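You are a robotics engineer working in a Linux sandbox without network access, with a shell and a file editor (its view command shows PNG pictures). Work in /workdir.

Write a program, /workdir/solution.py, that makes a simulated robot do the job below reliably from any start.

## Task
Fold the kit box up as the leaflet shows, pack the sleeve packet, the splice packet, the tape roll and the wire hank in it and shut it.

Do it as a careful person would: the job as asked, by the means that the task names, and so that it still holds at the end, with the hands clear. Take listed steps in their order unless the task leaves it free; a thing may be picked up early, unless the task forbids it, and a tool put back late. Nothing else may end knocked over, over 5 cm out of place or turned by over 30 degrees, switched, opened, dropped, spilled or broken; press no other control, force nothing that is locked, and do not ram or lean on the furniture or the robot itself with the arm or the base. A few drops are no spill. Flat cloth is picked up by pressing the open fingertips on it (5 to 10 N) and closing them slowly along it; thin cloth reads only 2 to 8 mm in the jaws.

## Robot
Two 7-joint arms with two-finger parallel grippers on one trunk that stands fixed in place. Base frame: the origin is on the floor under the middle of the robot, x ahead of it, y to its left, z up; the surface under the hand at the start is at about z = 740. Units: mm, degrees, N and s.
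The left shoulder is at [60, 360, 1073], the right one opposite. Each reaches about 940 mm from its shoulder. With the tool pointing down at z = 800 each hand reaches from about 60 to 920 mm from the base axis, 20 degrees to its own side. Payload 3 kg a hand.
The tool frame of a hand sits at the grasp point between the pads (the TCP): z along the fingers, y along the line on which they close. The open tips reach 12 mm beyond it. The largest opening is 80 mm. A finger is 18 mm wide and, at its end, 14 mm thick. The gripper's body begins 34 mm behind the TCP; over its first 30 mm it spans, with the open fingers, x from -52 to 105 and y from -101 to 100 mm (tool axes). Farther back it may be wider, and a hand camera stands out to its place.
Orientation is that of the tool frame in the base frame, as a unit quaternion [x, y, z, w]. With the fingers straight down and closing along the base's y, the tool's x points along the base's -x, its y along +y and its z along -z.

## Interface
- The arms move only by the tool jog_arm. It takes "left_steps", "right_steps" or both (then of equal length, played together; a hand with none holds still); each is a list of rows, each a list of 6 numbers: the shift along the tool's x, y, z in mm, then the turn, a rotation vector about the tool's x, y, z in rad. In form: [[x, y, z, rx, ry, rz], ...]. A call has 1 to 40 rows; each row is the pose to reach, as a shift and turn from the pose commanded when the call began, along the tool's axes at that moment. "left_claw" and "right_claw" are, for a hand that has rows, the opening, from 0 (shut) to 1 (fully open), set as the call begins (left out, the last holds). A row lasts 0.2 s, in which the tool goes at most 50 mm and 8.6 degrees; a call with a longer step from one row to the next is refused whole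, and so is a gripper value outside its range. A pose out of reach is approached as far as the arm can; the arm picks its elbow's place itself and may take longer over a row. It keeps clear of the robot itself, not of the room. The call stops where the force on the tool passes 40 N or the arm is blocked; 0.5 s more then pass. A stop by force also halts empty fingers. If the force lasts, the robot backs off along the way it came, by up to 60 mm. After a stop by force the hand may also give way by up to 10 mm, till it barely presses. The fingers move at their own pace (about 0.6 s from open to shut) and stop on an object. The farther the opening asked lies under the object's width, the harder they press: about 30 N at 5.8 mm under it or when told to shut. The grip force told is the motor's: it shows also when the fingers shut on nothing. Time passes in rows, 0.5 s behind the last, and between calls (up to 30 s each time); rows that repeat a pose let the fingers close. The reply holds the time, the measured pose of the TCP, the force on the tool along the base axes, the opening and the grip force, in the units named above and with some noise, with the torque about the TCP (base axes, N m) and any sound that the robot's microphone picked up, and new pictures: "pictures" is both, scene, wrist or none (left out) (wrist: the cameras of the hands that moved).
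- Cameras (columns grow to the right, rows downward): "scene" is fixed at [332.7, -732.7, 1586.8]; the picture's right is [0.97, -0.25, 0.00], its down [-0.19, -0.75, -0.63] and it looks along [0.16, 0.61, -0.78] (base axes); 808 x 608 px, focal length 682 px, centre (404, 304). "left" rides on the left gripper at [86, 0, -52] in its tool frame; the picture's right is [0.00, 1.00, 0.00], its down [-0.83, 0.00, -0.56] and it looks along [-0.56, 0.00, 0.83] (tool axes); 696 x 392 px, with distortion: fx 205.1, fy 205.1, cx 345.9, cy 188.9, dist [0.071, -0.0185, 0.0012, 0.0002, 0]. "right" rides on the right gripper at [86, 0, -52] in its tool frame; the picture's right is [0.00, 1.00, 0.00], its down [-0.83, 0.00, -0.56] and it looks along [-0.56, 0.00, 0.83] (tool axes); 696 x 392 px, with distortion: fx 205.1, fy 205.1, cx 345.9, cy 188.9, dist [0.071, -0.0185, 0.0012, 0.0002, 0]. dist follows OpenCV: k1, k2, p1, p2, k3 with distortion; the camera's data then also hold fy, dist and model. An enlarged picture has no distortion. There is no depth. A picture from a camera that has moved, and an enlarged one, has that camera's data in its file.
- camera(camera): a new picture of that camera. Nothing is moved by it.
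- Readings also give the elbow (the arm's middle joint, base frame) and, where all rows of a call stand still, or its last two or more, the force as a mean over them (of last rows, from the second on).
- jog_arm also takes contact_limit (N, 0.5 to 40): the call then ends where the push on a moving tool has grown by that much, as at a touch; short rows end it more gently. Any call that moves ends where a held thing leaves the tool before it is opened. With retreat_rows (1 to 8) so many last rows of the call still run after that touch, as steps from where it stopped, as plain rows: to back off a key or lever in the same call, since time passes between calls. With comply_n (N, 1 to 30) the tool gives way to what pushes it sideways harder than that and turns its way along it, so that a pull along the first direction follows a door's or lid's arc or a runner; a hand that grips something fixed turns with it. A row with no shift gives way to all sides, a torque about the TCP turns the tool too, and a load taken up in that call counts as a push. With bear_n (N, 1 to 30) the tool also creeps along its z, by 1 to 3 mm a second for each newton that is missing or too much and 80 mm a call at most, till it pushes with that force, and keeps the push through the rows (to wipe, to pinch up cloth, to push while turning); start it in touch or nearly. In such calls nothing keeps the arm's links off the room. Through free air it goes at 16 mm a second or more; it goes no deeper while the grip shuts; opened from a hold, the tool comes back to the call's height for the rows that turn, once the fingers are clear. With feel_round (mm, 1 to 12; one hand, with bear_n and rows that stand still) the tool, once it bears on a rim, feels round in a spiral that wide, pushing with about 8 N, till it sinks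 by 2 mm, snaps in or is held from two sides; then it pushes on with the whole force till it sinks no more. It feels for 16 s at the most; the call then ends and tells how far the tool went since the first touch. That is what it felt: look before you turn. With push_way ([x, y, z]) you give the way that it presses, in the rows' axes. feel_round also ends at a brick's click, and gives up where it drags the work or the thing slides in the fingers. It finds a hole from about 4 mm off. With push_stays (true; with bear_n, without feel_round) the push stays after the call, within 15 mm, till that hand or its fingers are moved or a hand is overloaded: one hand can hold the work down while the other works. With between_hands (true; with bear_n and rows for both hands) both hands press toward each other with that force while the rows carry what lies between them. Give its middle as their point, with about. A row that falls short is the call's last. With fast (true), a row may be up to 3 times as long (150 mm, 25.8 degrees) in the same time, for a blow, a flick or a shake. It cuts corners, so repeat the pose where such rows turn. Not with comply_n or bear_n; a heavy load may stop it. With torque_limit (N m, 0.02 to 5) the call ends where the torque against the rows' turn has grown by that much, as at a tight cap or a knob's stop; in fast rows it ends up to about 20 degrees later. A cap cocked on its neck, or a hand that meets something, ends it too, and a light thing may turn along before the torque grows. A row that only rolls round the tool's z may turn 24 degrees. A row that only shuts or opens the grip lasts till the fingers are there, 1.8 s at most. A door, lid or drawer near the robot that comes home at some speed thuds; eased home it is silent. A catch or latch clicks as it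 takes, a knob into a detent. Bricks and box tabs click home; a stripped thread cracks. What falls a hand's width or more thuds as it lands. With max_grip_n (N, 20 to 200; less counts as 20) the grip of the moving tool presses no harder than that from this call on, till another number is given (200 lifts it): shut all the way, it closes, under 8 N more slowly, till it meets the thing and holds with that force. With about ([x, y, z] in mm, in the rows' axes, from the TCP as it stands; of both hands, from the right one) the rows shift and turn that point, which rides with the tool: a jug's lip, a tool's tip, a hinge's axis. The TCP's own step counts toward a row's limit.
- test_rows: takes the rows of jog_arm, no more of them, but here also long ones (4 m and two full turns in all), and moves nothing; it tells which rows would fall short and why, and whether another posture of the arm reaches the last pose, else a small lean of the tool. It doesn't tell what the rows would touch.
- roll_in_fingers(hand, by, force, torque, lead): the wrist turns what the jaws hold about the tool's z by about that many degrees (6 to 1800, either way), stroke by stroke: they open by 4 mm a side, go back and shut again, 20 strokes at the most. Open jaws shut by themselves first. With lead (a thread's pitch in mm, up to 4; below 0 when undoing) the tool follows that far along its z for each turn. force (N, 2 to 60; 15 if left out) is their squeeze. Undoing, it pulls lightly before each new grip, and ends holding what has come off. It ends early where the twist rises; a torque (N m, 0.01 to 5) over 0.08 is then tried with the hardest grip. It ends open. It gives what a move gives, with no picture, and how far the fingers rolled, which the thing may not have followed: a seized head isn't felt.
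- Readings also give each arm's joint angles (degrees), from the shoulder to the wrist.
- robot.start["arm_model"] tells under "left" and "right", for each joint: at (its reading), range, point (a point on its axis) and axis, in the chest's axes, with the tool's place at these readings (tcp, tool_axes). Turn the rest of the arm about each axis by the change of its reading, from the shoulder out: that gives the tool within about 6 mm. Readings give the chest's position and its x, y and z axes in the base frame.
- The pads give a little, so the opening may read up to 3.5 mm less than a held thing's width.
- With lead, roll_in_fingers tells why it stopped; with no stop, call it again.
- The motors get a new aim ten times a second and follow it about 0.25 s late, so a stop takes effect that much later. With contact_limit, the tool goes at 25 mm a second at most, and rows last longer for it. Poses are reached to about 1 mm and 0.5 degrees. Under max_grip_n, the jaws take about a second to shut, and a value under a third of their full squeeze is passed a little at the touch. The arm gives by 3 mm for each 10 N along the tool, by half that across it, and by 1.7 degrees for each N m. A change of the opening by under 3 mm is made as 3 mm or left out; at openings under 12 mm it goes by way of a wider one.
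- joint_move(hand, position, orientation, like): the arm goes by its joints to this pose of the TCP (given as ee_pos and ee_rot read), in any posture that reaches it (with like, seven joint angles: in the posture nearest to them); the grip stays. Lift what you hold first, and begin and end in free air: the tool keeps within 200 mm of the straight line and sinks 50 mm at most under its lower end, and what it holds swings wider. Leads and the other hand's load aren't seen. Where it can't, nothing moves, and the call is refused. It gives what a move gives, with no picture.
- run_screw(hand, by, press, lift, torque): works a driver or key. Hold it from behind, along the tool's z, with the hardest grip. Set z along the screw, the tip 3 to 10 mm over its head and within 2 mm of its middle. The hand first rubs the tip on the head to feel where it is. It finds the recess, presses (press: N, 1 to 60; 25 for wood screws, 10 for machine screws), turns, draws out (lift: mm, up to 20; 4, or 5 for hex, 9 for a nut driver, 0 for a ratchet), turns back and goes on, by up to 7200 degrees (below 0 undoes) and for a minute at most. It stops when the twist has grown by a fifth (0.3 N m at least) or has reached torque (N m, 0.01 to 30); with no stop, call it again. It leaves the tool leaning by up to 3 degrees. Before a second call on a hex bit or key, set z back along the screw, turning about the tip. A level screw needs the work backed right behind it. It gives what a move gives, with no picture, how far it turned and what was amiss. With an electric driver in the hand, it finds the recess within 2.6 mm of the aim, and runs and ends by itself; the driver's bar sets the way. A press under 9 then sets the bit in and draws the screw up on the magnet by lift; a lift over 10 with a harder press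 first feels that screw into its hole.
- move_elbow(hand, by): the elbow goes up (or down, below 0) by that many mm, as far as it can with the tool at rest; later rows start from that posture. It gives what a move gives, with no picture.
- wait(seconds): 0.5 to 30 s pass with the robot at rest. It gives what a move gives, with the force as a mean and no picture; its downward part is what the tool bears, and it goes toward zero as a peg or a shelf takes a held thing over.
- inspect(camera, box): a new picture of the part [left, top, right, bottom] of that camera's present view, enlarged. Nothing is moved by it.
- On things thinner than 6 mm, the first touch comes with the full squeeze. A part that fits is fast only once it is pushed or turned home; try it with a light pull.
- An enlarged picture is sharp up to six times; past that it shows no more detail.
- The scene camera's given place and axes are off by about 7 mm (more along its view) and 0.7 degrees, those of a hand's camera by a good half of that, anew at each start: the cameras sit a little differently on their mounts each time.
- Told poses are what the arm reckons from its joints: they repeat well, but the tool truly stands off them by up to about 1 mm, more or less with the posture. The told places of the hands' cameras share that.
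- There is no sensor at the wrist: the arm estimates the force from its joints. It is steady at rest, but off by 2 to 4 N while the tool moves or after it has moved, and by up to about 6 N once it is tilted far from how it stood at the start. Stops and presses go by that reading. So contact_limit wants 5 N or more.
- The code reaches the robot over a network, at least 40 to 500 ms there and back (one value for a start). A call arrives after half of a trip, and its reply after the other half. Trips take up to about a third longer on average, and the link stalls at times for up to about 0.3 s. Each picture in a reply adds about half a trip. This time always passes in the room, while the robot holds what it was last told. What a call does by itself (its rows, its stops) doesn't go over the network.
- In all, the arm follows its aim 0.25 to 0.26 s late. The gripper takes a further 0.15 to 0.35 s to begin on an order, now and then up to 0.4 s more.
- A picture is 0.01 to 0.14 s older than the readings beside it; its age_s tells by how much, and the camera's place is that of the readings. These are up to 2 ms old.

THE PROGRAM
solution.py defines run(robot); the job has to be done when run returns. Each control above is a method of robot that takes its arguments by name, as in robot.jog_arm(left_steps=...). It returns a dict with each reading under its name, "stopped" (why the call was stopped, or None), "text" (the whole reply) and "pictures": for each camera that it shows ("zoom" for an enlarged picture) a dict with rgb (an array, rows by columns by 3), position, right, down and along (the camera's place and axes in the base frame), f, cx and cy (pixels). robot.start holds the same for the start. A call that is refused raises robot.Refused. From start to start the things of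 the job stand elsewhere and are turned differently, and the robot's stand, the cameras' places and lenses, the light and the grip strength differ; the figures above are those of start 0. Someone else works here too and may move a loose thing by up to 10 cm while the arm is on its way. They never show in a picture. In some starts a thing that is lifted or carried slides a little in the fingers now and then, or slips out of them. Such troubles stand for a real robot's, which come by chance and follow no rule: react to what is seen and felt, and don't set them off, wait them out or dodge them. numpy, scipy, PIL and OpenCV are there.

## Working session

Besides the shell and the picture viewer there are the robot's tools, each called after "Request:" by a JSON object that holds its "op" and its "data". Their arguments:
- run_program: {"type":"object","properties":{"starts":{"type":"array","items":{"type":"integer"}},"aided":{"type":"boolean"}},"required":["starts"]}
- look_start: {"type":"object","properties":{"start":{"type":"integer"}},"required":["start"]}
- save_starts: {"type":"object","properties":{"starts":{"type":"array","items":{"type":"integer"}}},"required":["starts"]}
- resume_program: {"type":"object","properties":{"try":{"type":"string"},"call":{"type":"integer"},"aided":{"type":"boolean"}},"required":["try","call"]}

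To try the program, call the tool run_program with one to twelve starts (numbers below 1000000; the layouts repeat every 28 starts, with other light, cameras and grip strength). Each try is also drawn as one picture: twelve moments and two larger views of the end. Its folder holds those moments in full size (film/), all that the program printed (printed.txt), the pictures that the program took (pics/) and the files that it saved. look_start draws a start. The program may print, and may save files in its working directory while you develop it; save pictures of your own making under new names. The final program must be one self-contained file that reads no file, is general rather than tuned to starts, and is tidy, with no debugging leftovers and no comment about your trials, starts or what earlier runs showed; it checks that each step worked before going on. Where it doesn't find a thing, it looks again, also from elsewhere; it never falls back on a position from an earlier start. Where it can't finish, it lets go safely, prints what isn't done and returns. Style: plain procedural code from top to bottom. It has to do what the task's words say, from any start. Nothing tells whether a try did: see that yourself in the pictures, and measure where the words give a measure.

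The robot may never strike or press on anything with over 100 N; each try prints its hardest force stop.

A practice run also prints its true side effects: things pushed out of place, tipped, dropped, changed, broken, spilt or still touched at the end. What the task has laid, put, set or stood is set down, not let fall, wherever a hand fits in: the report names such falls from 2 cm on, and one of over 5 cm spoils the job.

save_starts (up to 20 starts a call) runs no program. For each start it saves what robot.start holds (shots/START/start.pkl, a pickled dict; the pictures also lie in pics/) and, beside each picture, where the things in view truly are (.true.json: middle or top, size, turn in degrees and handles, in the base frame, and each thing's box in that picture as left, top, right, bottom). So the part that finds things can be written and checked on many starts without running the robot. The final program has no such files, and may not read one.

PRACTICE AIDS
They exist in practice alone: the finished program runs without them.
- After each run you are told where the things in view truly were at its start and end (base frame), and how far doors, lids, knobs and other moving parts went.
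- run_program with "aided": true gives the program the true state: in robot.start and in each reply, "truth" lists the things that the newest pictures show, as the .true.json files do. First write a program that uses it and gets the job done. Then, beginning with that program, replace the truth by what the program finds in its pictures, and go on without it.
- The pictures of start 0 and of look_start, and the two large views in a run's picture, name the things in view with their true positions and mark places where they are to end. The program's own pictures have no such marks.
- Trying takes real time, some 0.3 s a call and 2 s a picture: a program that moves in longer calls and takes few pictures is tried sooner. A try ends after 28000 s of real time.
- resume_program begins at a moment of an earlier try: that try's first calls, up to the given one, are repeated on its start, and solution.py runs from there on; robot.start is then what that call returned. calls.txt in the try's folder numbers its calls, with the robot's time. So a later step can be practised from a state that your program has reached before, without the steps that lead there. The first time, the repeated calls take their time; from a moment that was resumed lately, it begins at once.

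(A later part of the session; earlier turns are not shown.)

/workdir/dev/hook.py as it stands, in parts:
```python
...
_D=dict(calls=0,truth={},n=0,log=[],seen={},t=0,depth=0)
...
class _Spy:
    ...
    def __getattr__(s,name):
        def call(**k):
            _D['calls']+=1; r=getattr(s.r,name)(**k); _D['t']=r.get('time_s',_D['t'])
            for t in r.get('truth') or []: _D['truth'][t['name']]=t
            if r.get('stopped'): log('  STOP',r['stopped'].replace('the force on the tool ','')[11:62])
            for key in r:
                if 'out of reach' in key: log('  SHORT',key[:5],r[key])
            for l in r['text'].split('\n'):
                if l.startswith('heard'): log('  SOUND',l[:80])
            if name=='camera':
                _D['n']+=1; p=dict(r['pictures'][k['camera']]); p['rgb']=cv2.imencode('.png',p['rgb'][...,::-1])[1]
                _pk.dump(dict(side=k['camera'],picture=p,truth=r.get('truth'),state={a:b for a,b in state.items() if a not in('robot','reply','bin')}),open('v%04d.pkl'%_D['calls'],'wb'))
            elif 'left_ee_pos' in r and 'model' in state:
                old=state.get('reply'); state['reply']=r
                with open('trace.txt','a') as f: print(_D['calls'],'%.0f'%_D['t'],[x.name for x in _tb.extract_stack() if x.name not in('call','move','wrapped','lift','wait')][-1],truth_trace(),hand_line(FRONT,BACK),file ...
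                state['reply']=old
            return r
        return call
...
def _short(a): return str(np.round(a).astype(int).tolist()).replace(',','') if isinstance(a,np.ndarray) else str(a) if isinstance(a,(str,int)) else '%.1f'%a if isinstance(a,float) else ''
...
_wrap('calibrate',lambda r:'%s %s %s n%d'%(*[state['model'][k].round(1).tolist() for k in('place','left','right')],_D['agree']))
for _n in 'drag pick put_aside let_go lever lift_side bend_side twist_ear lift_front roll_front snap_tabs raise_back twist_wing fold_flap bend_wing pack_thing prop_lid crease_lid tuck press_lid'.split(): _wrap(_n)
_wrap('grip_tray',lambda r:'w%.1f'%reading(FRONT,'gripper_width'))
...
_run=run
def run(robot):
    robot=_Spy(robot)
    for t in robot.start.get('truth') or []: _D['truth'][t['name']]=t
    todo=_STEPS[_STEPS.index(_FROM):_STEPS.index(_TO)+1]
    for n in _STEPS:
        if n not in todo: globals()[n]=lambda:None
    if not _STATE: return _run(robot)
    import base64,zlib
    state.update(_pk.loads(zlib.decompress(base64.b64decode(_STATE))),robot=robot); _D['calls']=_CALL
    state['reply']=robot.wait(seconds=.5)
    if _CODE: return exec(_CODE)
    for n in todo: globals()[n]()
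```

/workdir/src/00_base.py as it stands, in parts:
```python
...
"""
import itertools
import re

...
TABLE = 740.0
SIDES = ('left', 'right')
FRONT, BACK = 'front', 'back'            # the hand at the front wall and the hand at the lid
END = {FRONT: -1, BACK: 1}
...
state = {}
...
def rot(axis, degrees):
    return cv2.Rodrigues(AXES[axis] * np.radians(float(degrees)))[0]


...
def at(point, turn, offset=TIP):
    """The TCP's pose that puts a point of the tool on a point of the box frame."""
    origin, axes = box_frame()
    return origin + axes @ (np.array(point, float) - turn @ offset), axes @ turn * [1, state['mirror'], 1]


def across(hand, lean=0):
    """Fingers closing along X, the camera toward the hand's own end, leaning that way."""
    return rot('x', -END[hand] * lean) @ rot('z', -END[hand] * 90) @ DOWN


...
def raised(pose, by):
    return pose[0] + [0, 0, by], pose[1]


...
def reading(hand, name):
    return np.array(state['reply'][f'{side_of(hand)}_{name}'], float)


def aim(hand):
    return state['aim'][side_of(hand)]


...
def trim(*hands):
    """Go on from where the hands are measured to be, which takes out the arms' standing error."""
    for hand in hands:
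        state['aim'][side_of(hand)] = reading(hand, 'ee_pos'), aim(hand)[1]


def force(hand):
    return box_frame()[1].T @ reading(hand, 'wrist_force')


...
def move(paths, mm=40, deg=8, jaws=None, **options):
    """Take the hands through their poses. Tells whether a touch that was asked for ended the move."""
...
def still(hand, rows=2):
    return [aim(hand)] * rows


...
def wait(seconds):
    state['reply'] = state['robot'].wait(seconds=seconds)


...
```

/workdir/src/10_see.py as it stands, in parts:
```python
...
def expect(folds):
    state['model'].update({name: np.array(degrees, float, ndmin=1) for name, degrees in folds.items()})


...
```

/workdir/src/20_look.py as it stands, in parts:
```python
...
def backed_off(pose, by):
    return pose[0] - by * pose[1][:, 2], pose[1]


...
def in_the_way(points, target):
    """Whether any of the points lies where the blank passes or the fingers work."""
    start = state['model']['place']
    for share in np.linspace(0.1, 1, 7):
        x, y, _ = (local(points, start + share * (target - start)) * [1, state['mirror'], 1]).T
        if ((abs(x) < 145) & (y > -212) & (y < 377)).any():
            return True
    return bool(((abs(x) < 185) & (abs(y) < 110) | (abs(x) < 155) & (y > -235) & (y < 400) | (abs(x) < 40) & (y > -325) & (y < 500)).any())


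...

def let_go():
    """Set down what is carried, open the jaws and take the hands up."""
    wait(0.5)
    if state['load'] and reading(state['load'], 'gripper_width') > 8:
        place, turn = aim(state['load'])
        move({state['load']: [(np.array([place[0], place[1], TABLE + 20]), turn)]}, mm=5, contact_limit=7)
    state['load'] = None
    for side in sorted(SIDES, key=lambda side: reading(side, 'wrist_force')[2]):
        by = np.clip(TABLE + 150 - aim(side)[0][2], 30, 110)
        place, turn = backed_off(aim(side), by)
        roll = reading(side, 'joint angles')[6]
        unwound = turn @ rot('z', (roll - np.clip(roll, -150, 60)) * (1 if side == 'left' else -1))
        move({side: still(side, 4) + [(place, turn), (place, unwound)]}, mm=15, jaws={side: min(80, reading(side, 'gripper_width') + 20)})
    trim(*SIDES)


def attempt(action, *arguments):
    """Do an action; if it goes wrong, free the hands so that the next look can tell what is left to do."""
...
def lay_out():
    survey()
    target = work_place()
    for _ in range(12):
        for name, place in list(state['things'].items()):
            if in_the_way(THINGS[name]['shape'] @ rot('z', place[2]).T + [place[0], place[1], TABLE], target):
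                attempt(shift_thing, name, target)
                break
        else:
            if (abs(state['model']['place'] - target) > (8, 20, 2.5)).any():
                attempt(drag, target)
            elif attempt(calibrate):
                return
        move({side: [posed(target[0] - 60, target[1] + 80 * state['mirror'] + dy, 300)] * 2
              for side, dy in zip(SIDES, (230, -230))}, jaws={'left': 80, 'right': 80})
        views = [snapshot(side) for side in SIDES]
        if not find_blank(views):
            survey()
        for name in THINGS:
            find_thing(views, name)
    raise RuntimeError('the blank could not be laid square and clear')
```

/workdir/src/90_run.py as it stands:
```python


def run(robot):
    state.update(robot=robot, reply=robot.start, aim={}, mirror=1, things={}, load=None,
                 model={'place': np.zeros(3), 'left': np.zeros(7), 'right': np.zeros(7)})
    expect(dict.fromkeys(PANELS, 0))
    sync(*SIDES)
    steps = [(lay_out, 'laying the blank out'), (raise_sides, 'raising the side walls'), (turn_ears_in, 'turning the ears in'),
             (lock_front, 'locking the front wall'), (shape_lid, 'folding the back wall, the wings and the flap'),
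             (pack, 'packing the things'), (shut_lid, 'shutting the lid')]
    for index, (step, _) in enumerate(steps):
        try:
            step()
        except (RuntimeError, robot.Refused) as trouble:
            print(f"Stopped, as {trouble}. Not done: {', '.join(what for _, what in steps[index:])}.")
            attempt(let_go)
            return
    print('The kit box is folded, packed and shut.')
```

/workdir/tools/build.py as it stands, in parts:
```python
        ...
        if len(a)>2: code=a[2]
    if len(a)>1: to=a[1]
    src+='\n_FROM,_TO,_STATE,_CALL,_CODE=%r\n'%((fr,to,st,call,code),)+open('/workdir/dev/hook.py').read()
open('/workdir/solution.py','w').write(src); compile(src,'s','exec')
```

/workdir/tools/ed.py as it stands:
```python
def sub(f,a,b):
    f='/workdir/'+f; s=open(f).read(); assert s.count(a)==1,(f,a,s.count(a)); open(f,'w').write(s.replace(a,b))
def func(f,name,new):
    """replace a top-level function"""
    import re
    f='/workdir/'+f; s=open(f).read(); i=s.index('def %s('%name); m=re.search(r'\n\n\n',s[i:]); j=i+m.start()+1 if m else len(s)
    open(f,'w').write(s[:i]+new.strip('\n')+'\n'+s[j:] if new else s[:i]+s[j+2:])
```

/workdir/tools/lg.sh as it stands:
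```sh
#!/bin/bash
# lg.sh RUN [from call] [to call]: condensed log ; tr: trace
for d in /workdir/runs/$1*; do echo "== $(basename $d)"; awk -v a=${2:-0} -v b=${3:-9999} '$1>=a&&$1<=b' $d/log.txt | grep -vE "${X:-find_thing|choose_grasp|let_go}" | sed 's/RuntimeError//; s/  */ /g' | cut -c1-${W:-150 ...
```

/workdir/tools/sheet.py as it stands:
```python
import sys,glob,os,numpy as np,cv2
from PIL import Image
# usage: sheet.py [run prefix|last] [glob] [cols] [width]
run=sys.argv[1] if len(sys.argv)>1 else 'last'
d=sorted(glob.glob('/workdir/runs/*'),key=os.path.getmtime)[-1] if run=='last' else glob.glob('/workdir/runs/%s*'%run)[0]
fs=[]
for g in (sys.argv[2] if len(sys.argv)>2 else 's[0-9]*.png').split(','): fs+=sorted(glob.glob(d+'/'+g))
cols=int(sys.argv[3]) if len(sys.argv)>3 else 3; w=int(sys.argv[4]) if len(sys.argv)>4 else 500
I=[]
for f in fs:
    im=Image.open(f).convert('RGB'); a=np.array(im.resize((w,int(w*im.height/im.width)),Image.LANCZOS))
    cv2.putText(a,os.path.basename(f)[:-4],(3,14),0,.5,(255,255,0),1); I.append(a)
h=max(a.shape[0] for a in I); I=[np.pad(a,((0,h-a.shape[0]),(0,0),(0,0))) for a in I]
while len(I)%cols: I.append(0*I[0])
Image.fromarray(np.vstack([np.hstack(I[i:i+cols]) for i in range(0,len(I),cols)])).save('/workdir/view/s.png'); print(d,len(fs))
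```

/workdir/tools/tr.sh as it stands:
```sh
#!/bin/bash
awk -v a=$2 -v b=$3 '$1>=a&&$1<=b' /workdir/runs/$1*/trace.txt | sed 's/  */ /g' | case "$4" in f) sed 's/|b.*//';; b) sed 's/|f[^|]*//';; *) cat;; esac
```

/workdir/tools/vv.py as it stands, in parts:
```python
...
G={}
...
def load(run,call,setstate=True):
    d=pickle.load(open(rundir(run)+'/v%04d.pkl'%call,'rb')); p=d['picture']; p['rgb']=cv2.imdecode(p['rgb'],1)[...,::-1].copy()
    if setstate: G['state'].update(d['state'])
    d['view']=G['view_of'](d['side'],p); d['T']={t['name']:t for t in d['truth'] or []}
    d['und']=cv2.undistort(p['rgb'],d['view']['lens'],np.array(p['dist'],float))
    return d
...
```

```bash
cd /workdir && ls runs/053_start3 | grep -v pkl; ls runs/053_start3/film; tail -n 9 runs/053_start3/calls.txt | cut -c1-200 | head -4; grep -h SHORT runs/053*/log.txt | cut -c1-130| sed -n '1,3p;14p'; tools/tr.sh 053_start12 80 91 b; tools/tr.sh 053_start3 80 83; tools/tr.sh 053_start12 36 39;  python tools/sheet.py 053_start3 'film/*1[01]*,film/*end*' 2 640
```

```text
calls.txt
film
film.png
log.txt
pics
printed.txt
solution.py
trace.txt
00_0s.png
01_16s.png
02_36s.png
03_52s.png
04_69s.png
05_87s.png
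06_100s.png
07_121s.png
08_144s.png
09_172s.png
10_204s.png
11_230s.png
141 219.3 s jog_arm
142 220.9 s jog_arm
143 221.7 s jog_arm
144 222.7 s wait
147  221   SHORT left  row 5 (row 5: the arm would meet the other arm; short by 15.0 mm and 0.0 degrees)
148  223   SHORT left  row 4 (row 4: the arm would meet the other arm; short by 4.0 mm and 0.0 degrees)
149  224   SHORT left  row 2 (row 2: the arm would meet the other arm; short by 4.0 mm and 0.0 degrees)
145  224   SHORT right row 5 (row 5: the arm would meet the other arm; short by 14.0 mm and 0.0 degrees)
80 121 carry_edge d[0 1 0] |b [113.0 39.3 7.4] F[-1 0 -1] w79.9
81 122 carry_edge d[0 1 0] |b [110.4 38.7 2.1] F[-1 0 0] w79.9
82 124 carry_edge d[0 1 0] |b [105.2 39.3 3.1] F[6 1 1] w79.9
83 125 carry_edge Rs=2 d[0 1 0] tilt2 |b [105.1 39.5 9.2] F[5 3 0] w79.9
84 126 carry_edge Ls=1 Rs=5 B=2 d[0 1 0] tilt5 |b [103.9 39.3 23.5] F[8 0 0] w79.9
85 128 carry_edge Ls=3 Rs=9 B=3 d[-1 1 0] tilt9 |b [101.5 39.4 43.0] F[4 1 0] w79.9
86 129 carry_edge Ls=5 Rs=15 B=4 d[-3 1 0] tilt15 |b [95.8 39.4 67.6] F[6 1 2] w79.9
87 131 carry_edge Rs=22 B=6 d[-7 1 0] tilt22 |b [86.2 39.2 95.1] F[5 2 3] w79.9
88 133 carry_edge Ls=0 Rs=3 B=0 d[1 1 0] tilt3 |b [70.1 38.7 120.1] F[-1 0 0] w79.9
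89 133 carry_edge d[1 1 0] tilt3 |b [66.2 38.8 119.8] F[1 -1 2] w79.9
90 134 carry_edge d[1 1 0] tilt3 |b [62.8 39.2 119.9] F[0 -2 2] w79.9
91 135 carry_edge d[1 1 0] tilt3 |b [59.4 38.9 120.6] F[1 -1 3] w79.9
80 133 press d[-3 3 0] |f [0.7 -34.4 3.2] F[-1 2 7] w40.0 |b [0.3 259.7 6.4] F[0 -1 0] w39.8
81 134 press d[-3 3 0] |f [0.7 -34.4 3.2] F[0 2 6] w40.0 |b [0.4 260.0 3.4] F[-1 -1 5] w39.8
82 135 press d[-3 3 0] |f [0.7 -34.4 3.2] F[0 2 6] w40.0 |b [0.4 260.0 3.4] F[-2 0 8] w39.8
83 136 drag d[2 1 5] |f [11.2 -35.0 3.5] F[0 0 1] w40.0 |b [-15.6 257.7 3.7] F[0 -1 0] w39.8
36 61 press d[1 3 0] |f [1.1 -35.2 3.0] F[-2 -1 8] w40.0 |b [-0.3 259.2 5.9] F[-2 2 1] w40.5
37 63 press d[1 3 0] |f [1.1 -35.2 3.0] F[-2 -1 8] w40.0 |b [-0.1 259.9 3.1] F[-2 4 7] w40.0
38 64 press d[1 3 0] |f [1.1 -35.2 3.0] F[-2 -1 7] w40.0 |b [-0.1 259.9 3.1] F[-2 5 10] w40.0
39 66 drag d[35 19 -10] |f [0.4 -35.4 3.2] F[1 -2 5] w40.0 |b [-0.1 259.5 3.3] F[-5 -5 9] w40.5
/workdir/runs/053_start3 3
```

View /workdir/view/s.png

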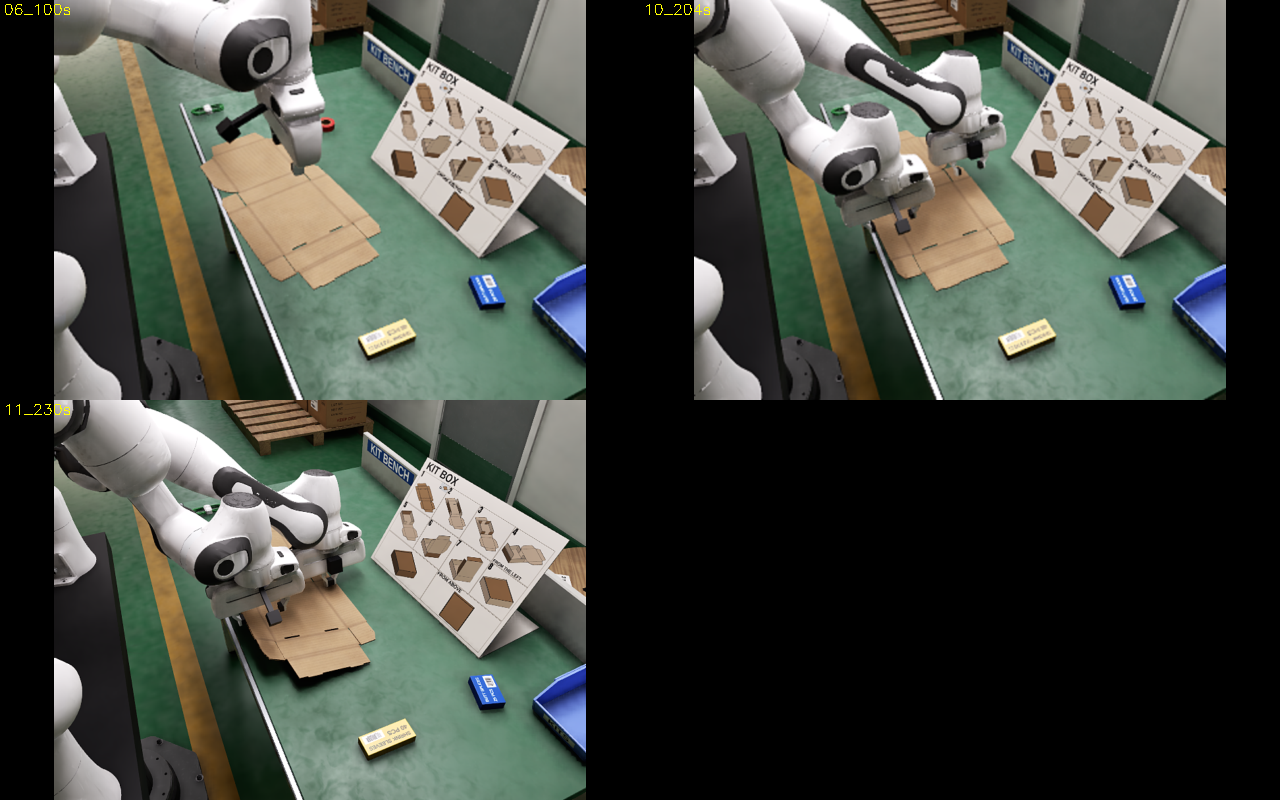

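```bash
cd /workdir; cat tools/shots.py | head -12; cat > /tmp/a.py <<'EOF'
import sys; sys.path.insert(0,'/workdir/tools')
from vv import G; import json,glob,numpy as np
for n in range(28):
    T={}
    for f in glob.glob('/workdir/shots/%d/**/*.true.json'%n,recursive=True):
        j=json.load(open(f)); j=j if isinstance(j,list) else j.get('things',j)
        T.update({t['name']:t for t in j})
    t=T['kit box']; y=t['yaw']; G['state'].update(mirror=1 if abs(y)<90 else -1,model={'place':np.array([*t['centre'][:2],G['wrap'](y,180)])})
    o=[]
    for h,yy in (('front',-228),('back',394)):
        p=G['at']((0,yy,1),G['across'](h)); sd=G['side_of'](h); o.append(int(np.hypot(p[0][0]-60,p[0][1]-(360 if sd=='left' else -360))))
    print(n,G['state']['model']['place'].round().astype(int).tolist(),o,end=' | ')
EOF
python /tmp/a.py
```

```text
import json,glob,pickle,numpy as np
def load(n):
    T={}
    for f in glob.glob(f'/workdir/shots/{n}/pics/*.true.json'):
        d=json.load(open(f))
        for t in (d if isinstance(d,list) else d.get('things',d)): T[t['name']]=t
    return pickle.load(open(f'/workdir/shots/{n}/start.pkl','rb')),T
def proj(p,P):
    d=np.array(P)-p['position']; z=d@p['along']; x=d@p['right']/z; y=d@p['down']/z; r=x*x+y*y
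    k=p.get('dist',[0]*5); g=1+k[0]*r+k[1]*r*r+k[4]*r**3
    return (x*g+2*k[2]*x*y+k[3]*(r+2*x*x))*p['f']+p['cx'],(y*g+k[2]*(r+2*y*y)+2*k[3]*x*y)*p['f']+p['cy'],z,r
0 [554, 7, 12] [560, 413] | 1 [559, 43, -6] [530, 457] | 2 [492, -59, 17] [505, 319] | 3 [616, -90, 37] [698, 346] | 4 [537, -46, 19] [559, 350] | 5 [563, -153, 3] [515, 496] | 6 [597, -143, 15] [596, 451] | 7 [565, -48, -14] [458, 600] | 8 [472, -85, -14] [360, 511] | 9 [514, -173, 13] [506, 394] | 10 [556, -53, 1] [506, 489] | 11 [504, -26, 1] [460, 437] | 12 [505, 121, -19] [519, 334] | 13 [399, 79, -27] [333, 522] | 14 [641, -97, 34] [712, 383] | 15 [416, -109, 1] [360, 357] | 16 [515, 94, 12] [552, 391] | 17 [565, -164, 16] [568, 422] | 18 [486, -84, 2] [436, 415] | 19 [591, -21, 29] [656, 341] | 20 [681, -63, 12] [672, 540] | 21 [594, -164, -14] [479, 645] | 22 [568, -83, -4] [494, 537] | 23 [470, 61, -28] [374, 596] | 24 [562, -59, -13] [457, 591] | 25 [476, -2, 5] [455, 382] | 26 [490, -22, 12] [491, 348] | 27 [660, -97, 5] [620, 569] | 
```

```bash
cd /workdir && PYTHONPATH=tools python - <<'EOF'
from ed import *
func('src/20_look.py','drag','''
def carry_blank(target):
    """Clamp the blank lightly by its two ends between the hands and slide it to the target."""
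    def ends(*steps):
        return {hand: [at((0, y + END[hand] * gap, z), across(hand)) for gap, z in steps] for hand, y in ((FRONT, -220.5), (BACK, 386))}

    move(ends((-40, 200), (14, 50)), jaws={FRONT: 80, BACK: 80})
    move(ends((14, 7), (14, 7)), mm=20)
    trim(FRONT, BACK)
    move(ends((11, 0.8)), mm=1.5)
    zero = force(BACK)[1] - force(FRONT)[1]
    for gap in (-1.5, -3, -4.5):
        move(ends((gap, 0.8)), mm=3)
        if force(BACK)[1] - force(FRONT)[1] - zero > 7:
            break
    move(ends((gap, 4)), mm=2)
    start, paths = state['model']['place'], {FRONT: [], BACK: []}
    for share in np.linspace(0.1, 1, 10):
        expect({'place': start + share * (target - start)})
        for hand, poses in ends((gap, 4)).items():
            paths[hand] += poses
    move(paths, mm=10, deg=3)
    move(ends((12, 4), (14, 50)), mm=8)
''')
sub('src/20_look.py','attempt(drag, target)','attempt(carry_blank, target)')
sub('src/20_look.py',"np.linspace(0.1, 1, 7):","np.linspace(0, 1, 9):")
sub('src/20_look.py',"if ((abs(x) < 145) & (y > -212) & (y < 377)).any():","if ((abs(x) < 145) & (y > -160) & (y < 330) | (abs(x) < 90) & (y > -248) & (y < 413)).any():")
func('src/20_look.py','let_go','''
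def free_hand(side):
    """Set down what the hand carries, open it, draw it back and unwind its wrist."""
    if state['load'] == side and reading(side, 'gripper_width') > 8:
        state['load'] = None
        move({side: [raised(aim(side), TABLE + 20 - aim(side)[0][2])]}, mm=5, contact_limit=7)
    place, turn = backed_off(aim(side), np.clip(TABLE + 150 - aim(side)[0][2], 30, 110))
    roll, outward = reading(side, 'joint angles')[6], 1 if side == 'left' else -1
    unwound = place + [0, 30 * outward, 0], turn @ rot('z', (roll - np.clip(roll, -150, 60)) * outward)
    move({side: still(side, 4) + [(place, turn), unwound]}, mm=15, jaws={side: min(80, reading(side, 'gripper_width') + 20)})


def let_go():
    """Free the working hand and then the one that holds the box; one that is hemmed in has another turn."""
    wait(0.5)
    waiting = sorted(SIDES, key=lambda side: reading(side, 'wrist_force')[2])
    for side in waiting * 3:
        if side in waiting:
            with contextlib.suppress(RuntimeError, state['robot'].Refused):
                free_hand(side)
                waiting.remove(side)
    state['load'] = None
    trim(*SIDES)
''')
sub('src/00_base.py','import itertools\n','import contextlib\nimport itertools\n')
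sub('src/90_run.py','attempt(let_go)','let_go()')
sub('dev/hook.py',"'drag pick","'carry_blank pick")
sub('dev/hook.py',"    if not _STATE: return _run(robot)\n","    if not _STATE:\n        if _CODE: globals()['lay_out']=lambda:exec(_CODE,globals())\n        return _run(robot)\n")
sub('dev/hook.py',"exec(_CODE)\n","exec(_CODE,globals())\n")
sub('dev/hook.py',"                state['reply']=old\n","                with open('joints.txt','a') as f: print(_D['calls'],*[_short(np.array(r[h+k])) for h in SIDES for k in('_joint angles','_elbow')],file=f)\n                state['reply']=old\n")
sub('tools/build.py',"    if len(a)>1: to=a[1]\n","    elif len(a)>2: code=a[2]\n    if len(a)>1: to=a[1]\n")
sub('tools/sm.py',"'drag'","'carry_blank'")
EOF
python tools/build.py dev lay_out "
survey(); t=work_place(); carry_blank(t); look()
def J(tag): log(tag,*[_short(reading(h,k)) for h in SIDES for k in('joint angles','elbow')])
def room(h,pose_at):
    r=state['robot'].test_rows(**{side_of(h)+'_steps':[row(aim(h),pose_at(y)).tolist() for y in range(-100,60,5)]})
    m=re.findall(r'row (\d+)',r['text']); return -105+5*int(m[0]) if m and 'other arm' in r['text'] else r['text'][:60]
def probe(tag):
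    for x in (450,560):
        expect({'place':[x,-80,0]}); o=[]
        for kp,kl,fp in (((126,62),12,lambda y:at((-110,y,125+40),rot('y',-2.4)@across(FRONT),pad(FRONT,-1))),((126,62),20,lambda y:at((-110,y,125+40),rot('y',-2.4)@across(FRONT),pad(FRONT,-1))),((-14,45),14,lambda y:at((150,y,42),rot('y',7)@across(FRONT),pad(FRONT,1))),((14,45),14,lambda y:at((-95,y,82),rot('y',-7)@across(FRONT),pad(FRONT,-1)))):
            move({FRONT:[fp(-160)]}); move({BACK:[at((*kp,44),across(BACK,kl))]}); o.append(room(FRONT,fp))
        J('%s x%d %s'%(tag,x,o))
J('start'); probe('default')
for j3 in (0,-25):
    move({h:[at((0,y,z),across(h))] for h,(y,z) in HIGH.items()})
    for h in SIDES:
        state['reply']=state['robot'].joint_move(hand=h,position=reading(h,'ee_pos').tolist(),orientation=reading(h,'ee_rot').tolist(),like=(reading(h,'joint angles')+np.array([1,0,-1,0,0,0,0])*(reading(h,'joint angles')[2]+j3-10)).tolist()); sync(h)
    J('jm'); probe('j3 %d'%j3)
for h in SIDES: state['reply']=state['robot'].move_elbow(hand=h,by=-30)
J('elb'); probe('elbow')
"
```

```text
(no output)
```

Request:
{"op": "run_program", "data": {"starts": [19], "aided": true}}

```text
start 19: the program ran to its end; ended at 159 s after 121 calls; force stops 0; side effects: none; picture: runs/054_start19/film.png
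truly, at the start (base frame, mm): kit box middle [591.0, -21.0, 741.0], turned 29.0 degrees; sleeve packet middle [484.0, -477.0, 750.0], turned 109.0 degrees; kit box inside top [590.0, -19.0, 743.0], turned 29.0 degrees; splice packet middle [523.0, -346.0, 750.0], turned -76.0 degrees; tape roll middle [721.0, 309.0, 749.0], turned 80.0 degrees; wire hank middle [704.0, 444.0, 750.0], turned -86.0 degrees; kit box right back ear middle [633.0, 144.0, 741.0], turned to 0.0 degrees (shut 90.0, open 0.0); kit box right lid wing middle [564.0, 245.0, 741.0], turned to 0.0 degrees (shut 90.0, open 0.0); kit box back wall middle [530.0, 86.0, 741.0], turned to -0.0 degrees (shut 90.0, open 0.0); kit box right side middle [694.0, 37.0, 741.0], turned to 0.0 degrees (shut 90.0, open 0.0); kit box lid middle [472.0, 189.0, 741.0], turned to 0.0 degrees (shut 90.0, open 0.0); kit box left front ear middle [549.0, -186.0, 741.0], turned to -0.0 degrees (shut 90.0, open 0.0); kit box wall top middle [666.0, -154.0, 741.0], turned to 0.0 degrees (shut 90.0, open 0.0); kit box front wall middle [652.0, -128.0, 741.0], turned to -0.0 degrees (shut 90.0, open 0.0); kit box inner wall middle [681.0, -180.0, 741.0], turned to 0.0 degrees (shut 90.0, open 0.0); kit box left side middle [488.0, -79.0, 741.0], turned to 0.0 degrees (shut 90.0, open 0.0)
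truly, at the end (base frame, mm): kit box middle [557.0, -80.0, 742.0], turned 0.0 degrees; sleeve packet middle [484.0, -477.0, 750.0], turned 109.0 degrees; kit box inside top [557.0, -79.0, 743.0], turned 0.0 degrees; splice packet middle [525.0, -355.0, 750.0], turned -75.0 degrees; tape roll middle [721.0, 309.0, 749.0], turned 80.0 degrees; kit box back wall middle [557.0, 43.0, 742.0], turned to -0.0 degrees (shut 90.0, open 0.0); kit box wall top middle [557.0, -233.0, 742.0], turned to 0.4 degrees (shut 90.0, open 0.0); kit box inner wall middle [558.0, -263.0, 743.0], turned to 0.3 degrees (shut 90.0, open 0.0); kit box front wall middle [557.0, -204.0, 742.0], turned to 0.9 degrees (shut 90.0, open 0.0); kit box left front ear middle [439.0, -203.0, 742.0], turned to 0.0 degrees (shut 90.0, open 0.0); kit box right side middle [675.0, -80.0, 742.0], turned to 0.2 degrees (shut 90.0, open 0.0); kit box right back ear middle [675.0, 42.0, 742.0], turned to 0.1 degrees (shut 90.0, open 0.0); kit box left side middle [439.0, -80.0, 742.0], turned to 0.2 degrees (shut 90.0, open 0.0); kit box left back ear middle [439.0, 42.0, 742.0], turned to 0.1 degrees (shut 90.0, open 0.0); kit box right front ear middle [675.0, -203.0, 742.0], turned to 0.0 degrees (shut 90.0, open 0.0); kit box lid middle [557.0, 161.0, 741.0], turned to 0.0 degrees (shut 90.0, open 0.0)
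truly, parts that move: kit box right back ear turns from 90 (shut) to 0 (open) degrees: 0 at the start, 0 to 0.1 on the way, 0.1 at the end; kit box right lid wing turns from 90 (shut) to 0 (open) degrees: 0 at the start, 0 to 0 on the way, 0 at the end; kit box back wall turns from 90 (shut) to 0 (open) degrees: -0 at the start, -0 to -0 on the way, -0 at the end; kit box right side turns from 90 (shut) to 0 (open) degrees: 0 at the start, 0 to 0.2 on the way, 0.2 at the end; kit box lid turns from 90 (shut) to 0 (open) degrees: 0 at the start, 0 to 0.6 on the way, 0 at the end; kit box left front ear turns from 90 (shut) to 0 (open) degrees: -0 at the start, -0 to -0 on the way, 0 at the end; kit box wall top turns from 90 (shut) to 0 (open) degrees: 0 at the start, 0 to 0.4 on the way, 0.4 at the end; kit box front wall turns from 90 (shut) to 0 (open) degrees: -0 at the start, -0 to 1.3 on the way, 0.9 at the end
The kit box is folded, packed and shut.
```

```bash
cd /workdir && W=200 tools/lg.sh 054; tools/tr.sh 054 7 17
```

```text
== 054_start19
 6 6 survey [587 -18 29] edge 400.0 ends [-625 630] leaf [850 -50 9] d[4 -3 -0]
 14 26 carry_blank [555 -80 0] d[2 0 0]
 17 29 look n169 0.2% d[-0 6 -0]
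 17 29 start [27 15 0 126 0 39 -63] [204 286 1357] [40 11 -23 134 7 36 -78] [183 -299 1369]
 29 43 default x450 [-10, 5, 'every row is in reach', -35] [31 29 13 129 19 14 -67] [243 228 1309] [52 -1 -37 167 -21 7 -53] [136 -341 1390]
 41 57 default x560 [-10, 5, 35, -40] [29 38 8 110 16 25 -69] [282 224 1270] [57 14 -36 148 24 15 -91] [180 -267 1362]
 44 64 jm [7 -4 9 126 0 58 -75] [119 340 1394] [11 -5 2 127 0 58 -78] [114 -347 1395]
 56 80 j3 0 x450 [5, 25, 'every row is in reach', -10] [22 30 20 130 6 13 -57] [259 248 1306] [14 -1 2 168 -17 7 -57] [135 -337 1390]
 68 93 j3 0 x560 [0, 20, 45, -20] [20 39 17 111 4 24 -61] [298 249 1267] [19 11 -4 149 -4 13 -71] [195 -320 1368]
 71 99 jm [-16 -4 31 126 3 58 -76] [116 332 1393] [-20 -6 31 127 4 58 -80] [111 -333 1394]
 83 115 j3 -25 x450 [30, 50, 'every row is in reach', 15] [12 33 28 129 -14 13 -42] [280 276 1299] [-15 -1 33 168 -10 7 -61] [131 -332 1391]
 95 129 j3 -25 x560 [15, 35, 45, 5] [9 42 27 110 -13 24 -50] [318 282 1257] [-10 12 22 149 -23 14 -57] [204 -354 1366]
 97 133 elb [-5 50 41 108 -37 29 -35] [344 331 1231] [-53 26 61 144 -60 27 -32] [223 -458 1339]
109 145 elbow x450 ['every row is in reach', 'every row is in reach', 'every row is in reach', 15] [-3 39 40 127 -40 18 -24] [310 319 1279] [-77 10 85 164 -54 14 -30] [155 -403 1383]
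121 159 elbow x560 [35, 'every row is in reach', 45, 15] [-5 49 41 109 -36 29 -35] [344 329 1232] [-52 25 59 145 -58 26 -32] [222 -450 1342]
7 12 carry_blank d[4 -3 -0] |f [-0.6 -234.9 50.3] F[-1 0 0] w79.9 |b [-0.0 400.0 49.9] F[-1 2 1] w79.9
8 14 carry_blank d[4 -3 -0] |f [-0.1 -235.3 7.1] F[-1 0 1] w79.9 |b [0.1 399.6 7.3] F[-1 1 2] w79.9
9 15 carry_blank d[4 -3 -0] |f [-0.0 -231.2 0.4] F[0 0 0] w79.9 |b [0.1 397.3 0.9] F[-1 1 2] w79.9
10 17 carry_blank d[2 1 -0] |f [0.0 -220.0 0.9] F[-1 -3 1] w79.9 |b [-0.3 385.6 1.0] F[-1 3 2] w79.9
11 18 carry_blank d[2 0 -0] |f [-0.4 -220.1 1.0] F[0 -7 1] w79.9 |b [-0.2 385.3 1.0] F[-1 7 1] w79.9
12 19 carry_blank F=1 d[2 0 -0] |f [0.0 -220.4 3.9] F[0 -5 0] w79.9 |b [-0.1 385.1 2.9] F[0 5 0] w79.9
13 24 carry_blank d[2 0 0] |f [-0.4 -219.4 3.2] F[0 -6 2] w79.9 |b [-0.2 386.3 3.6] F[-3 7 2] w79.9
14 26 carry_blank d[2 0 0] |f [-0.7 -234.4 50.2] F[1 1 2] w79.9 |b [-0.1 399.9 50.0] F[-1 2 -1] w79.9
15 29 look d[2 0 0] |f [-1.1 -130.0 149.8] F[0 1 0] w79.9 |b [-1.1 189.8 149.6] F[-2 1 0] w79.9
```

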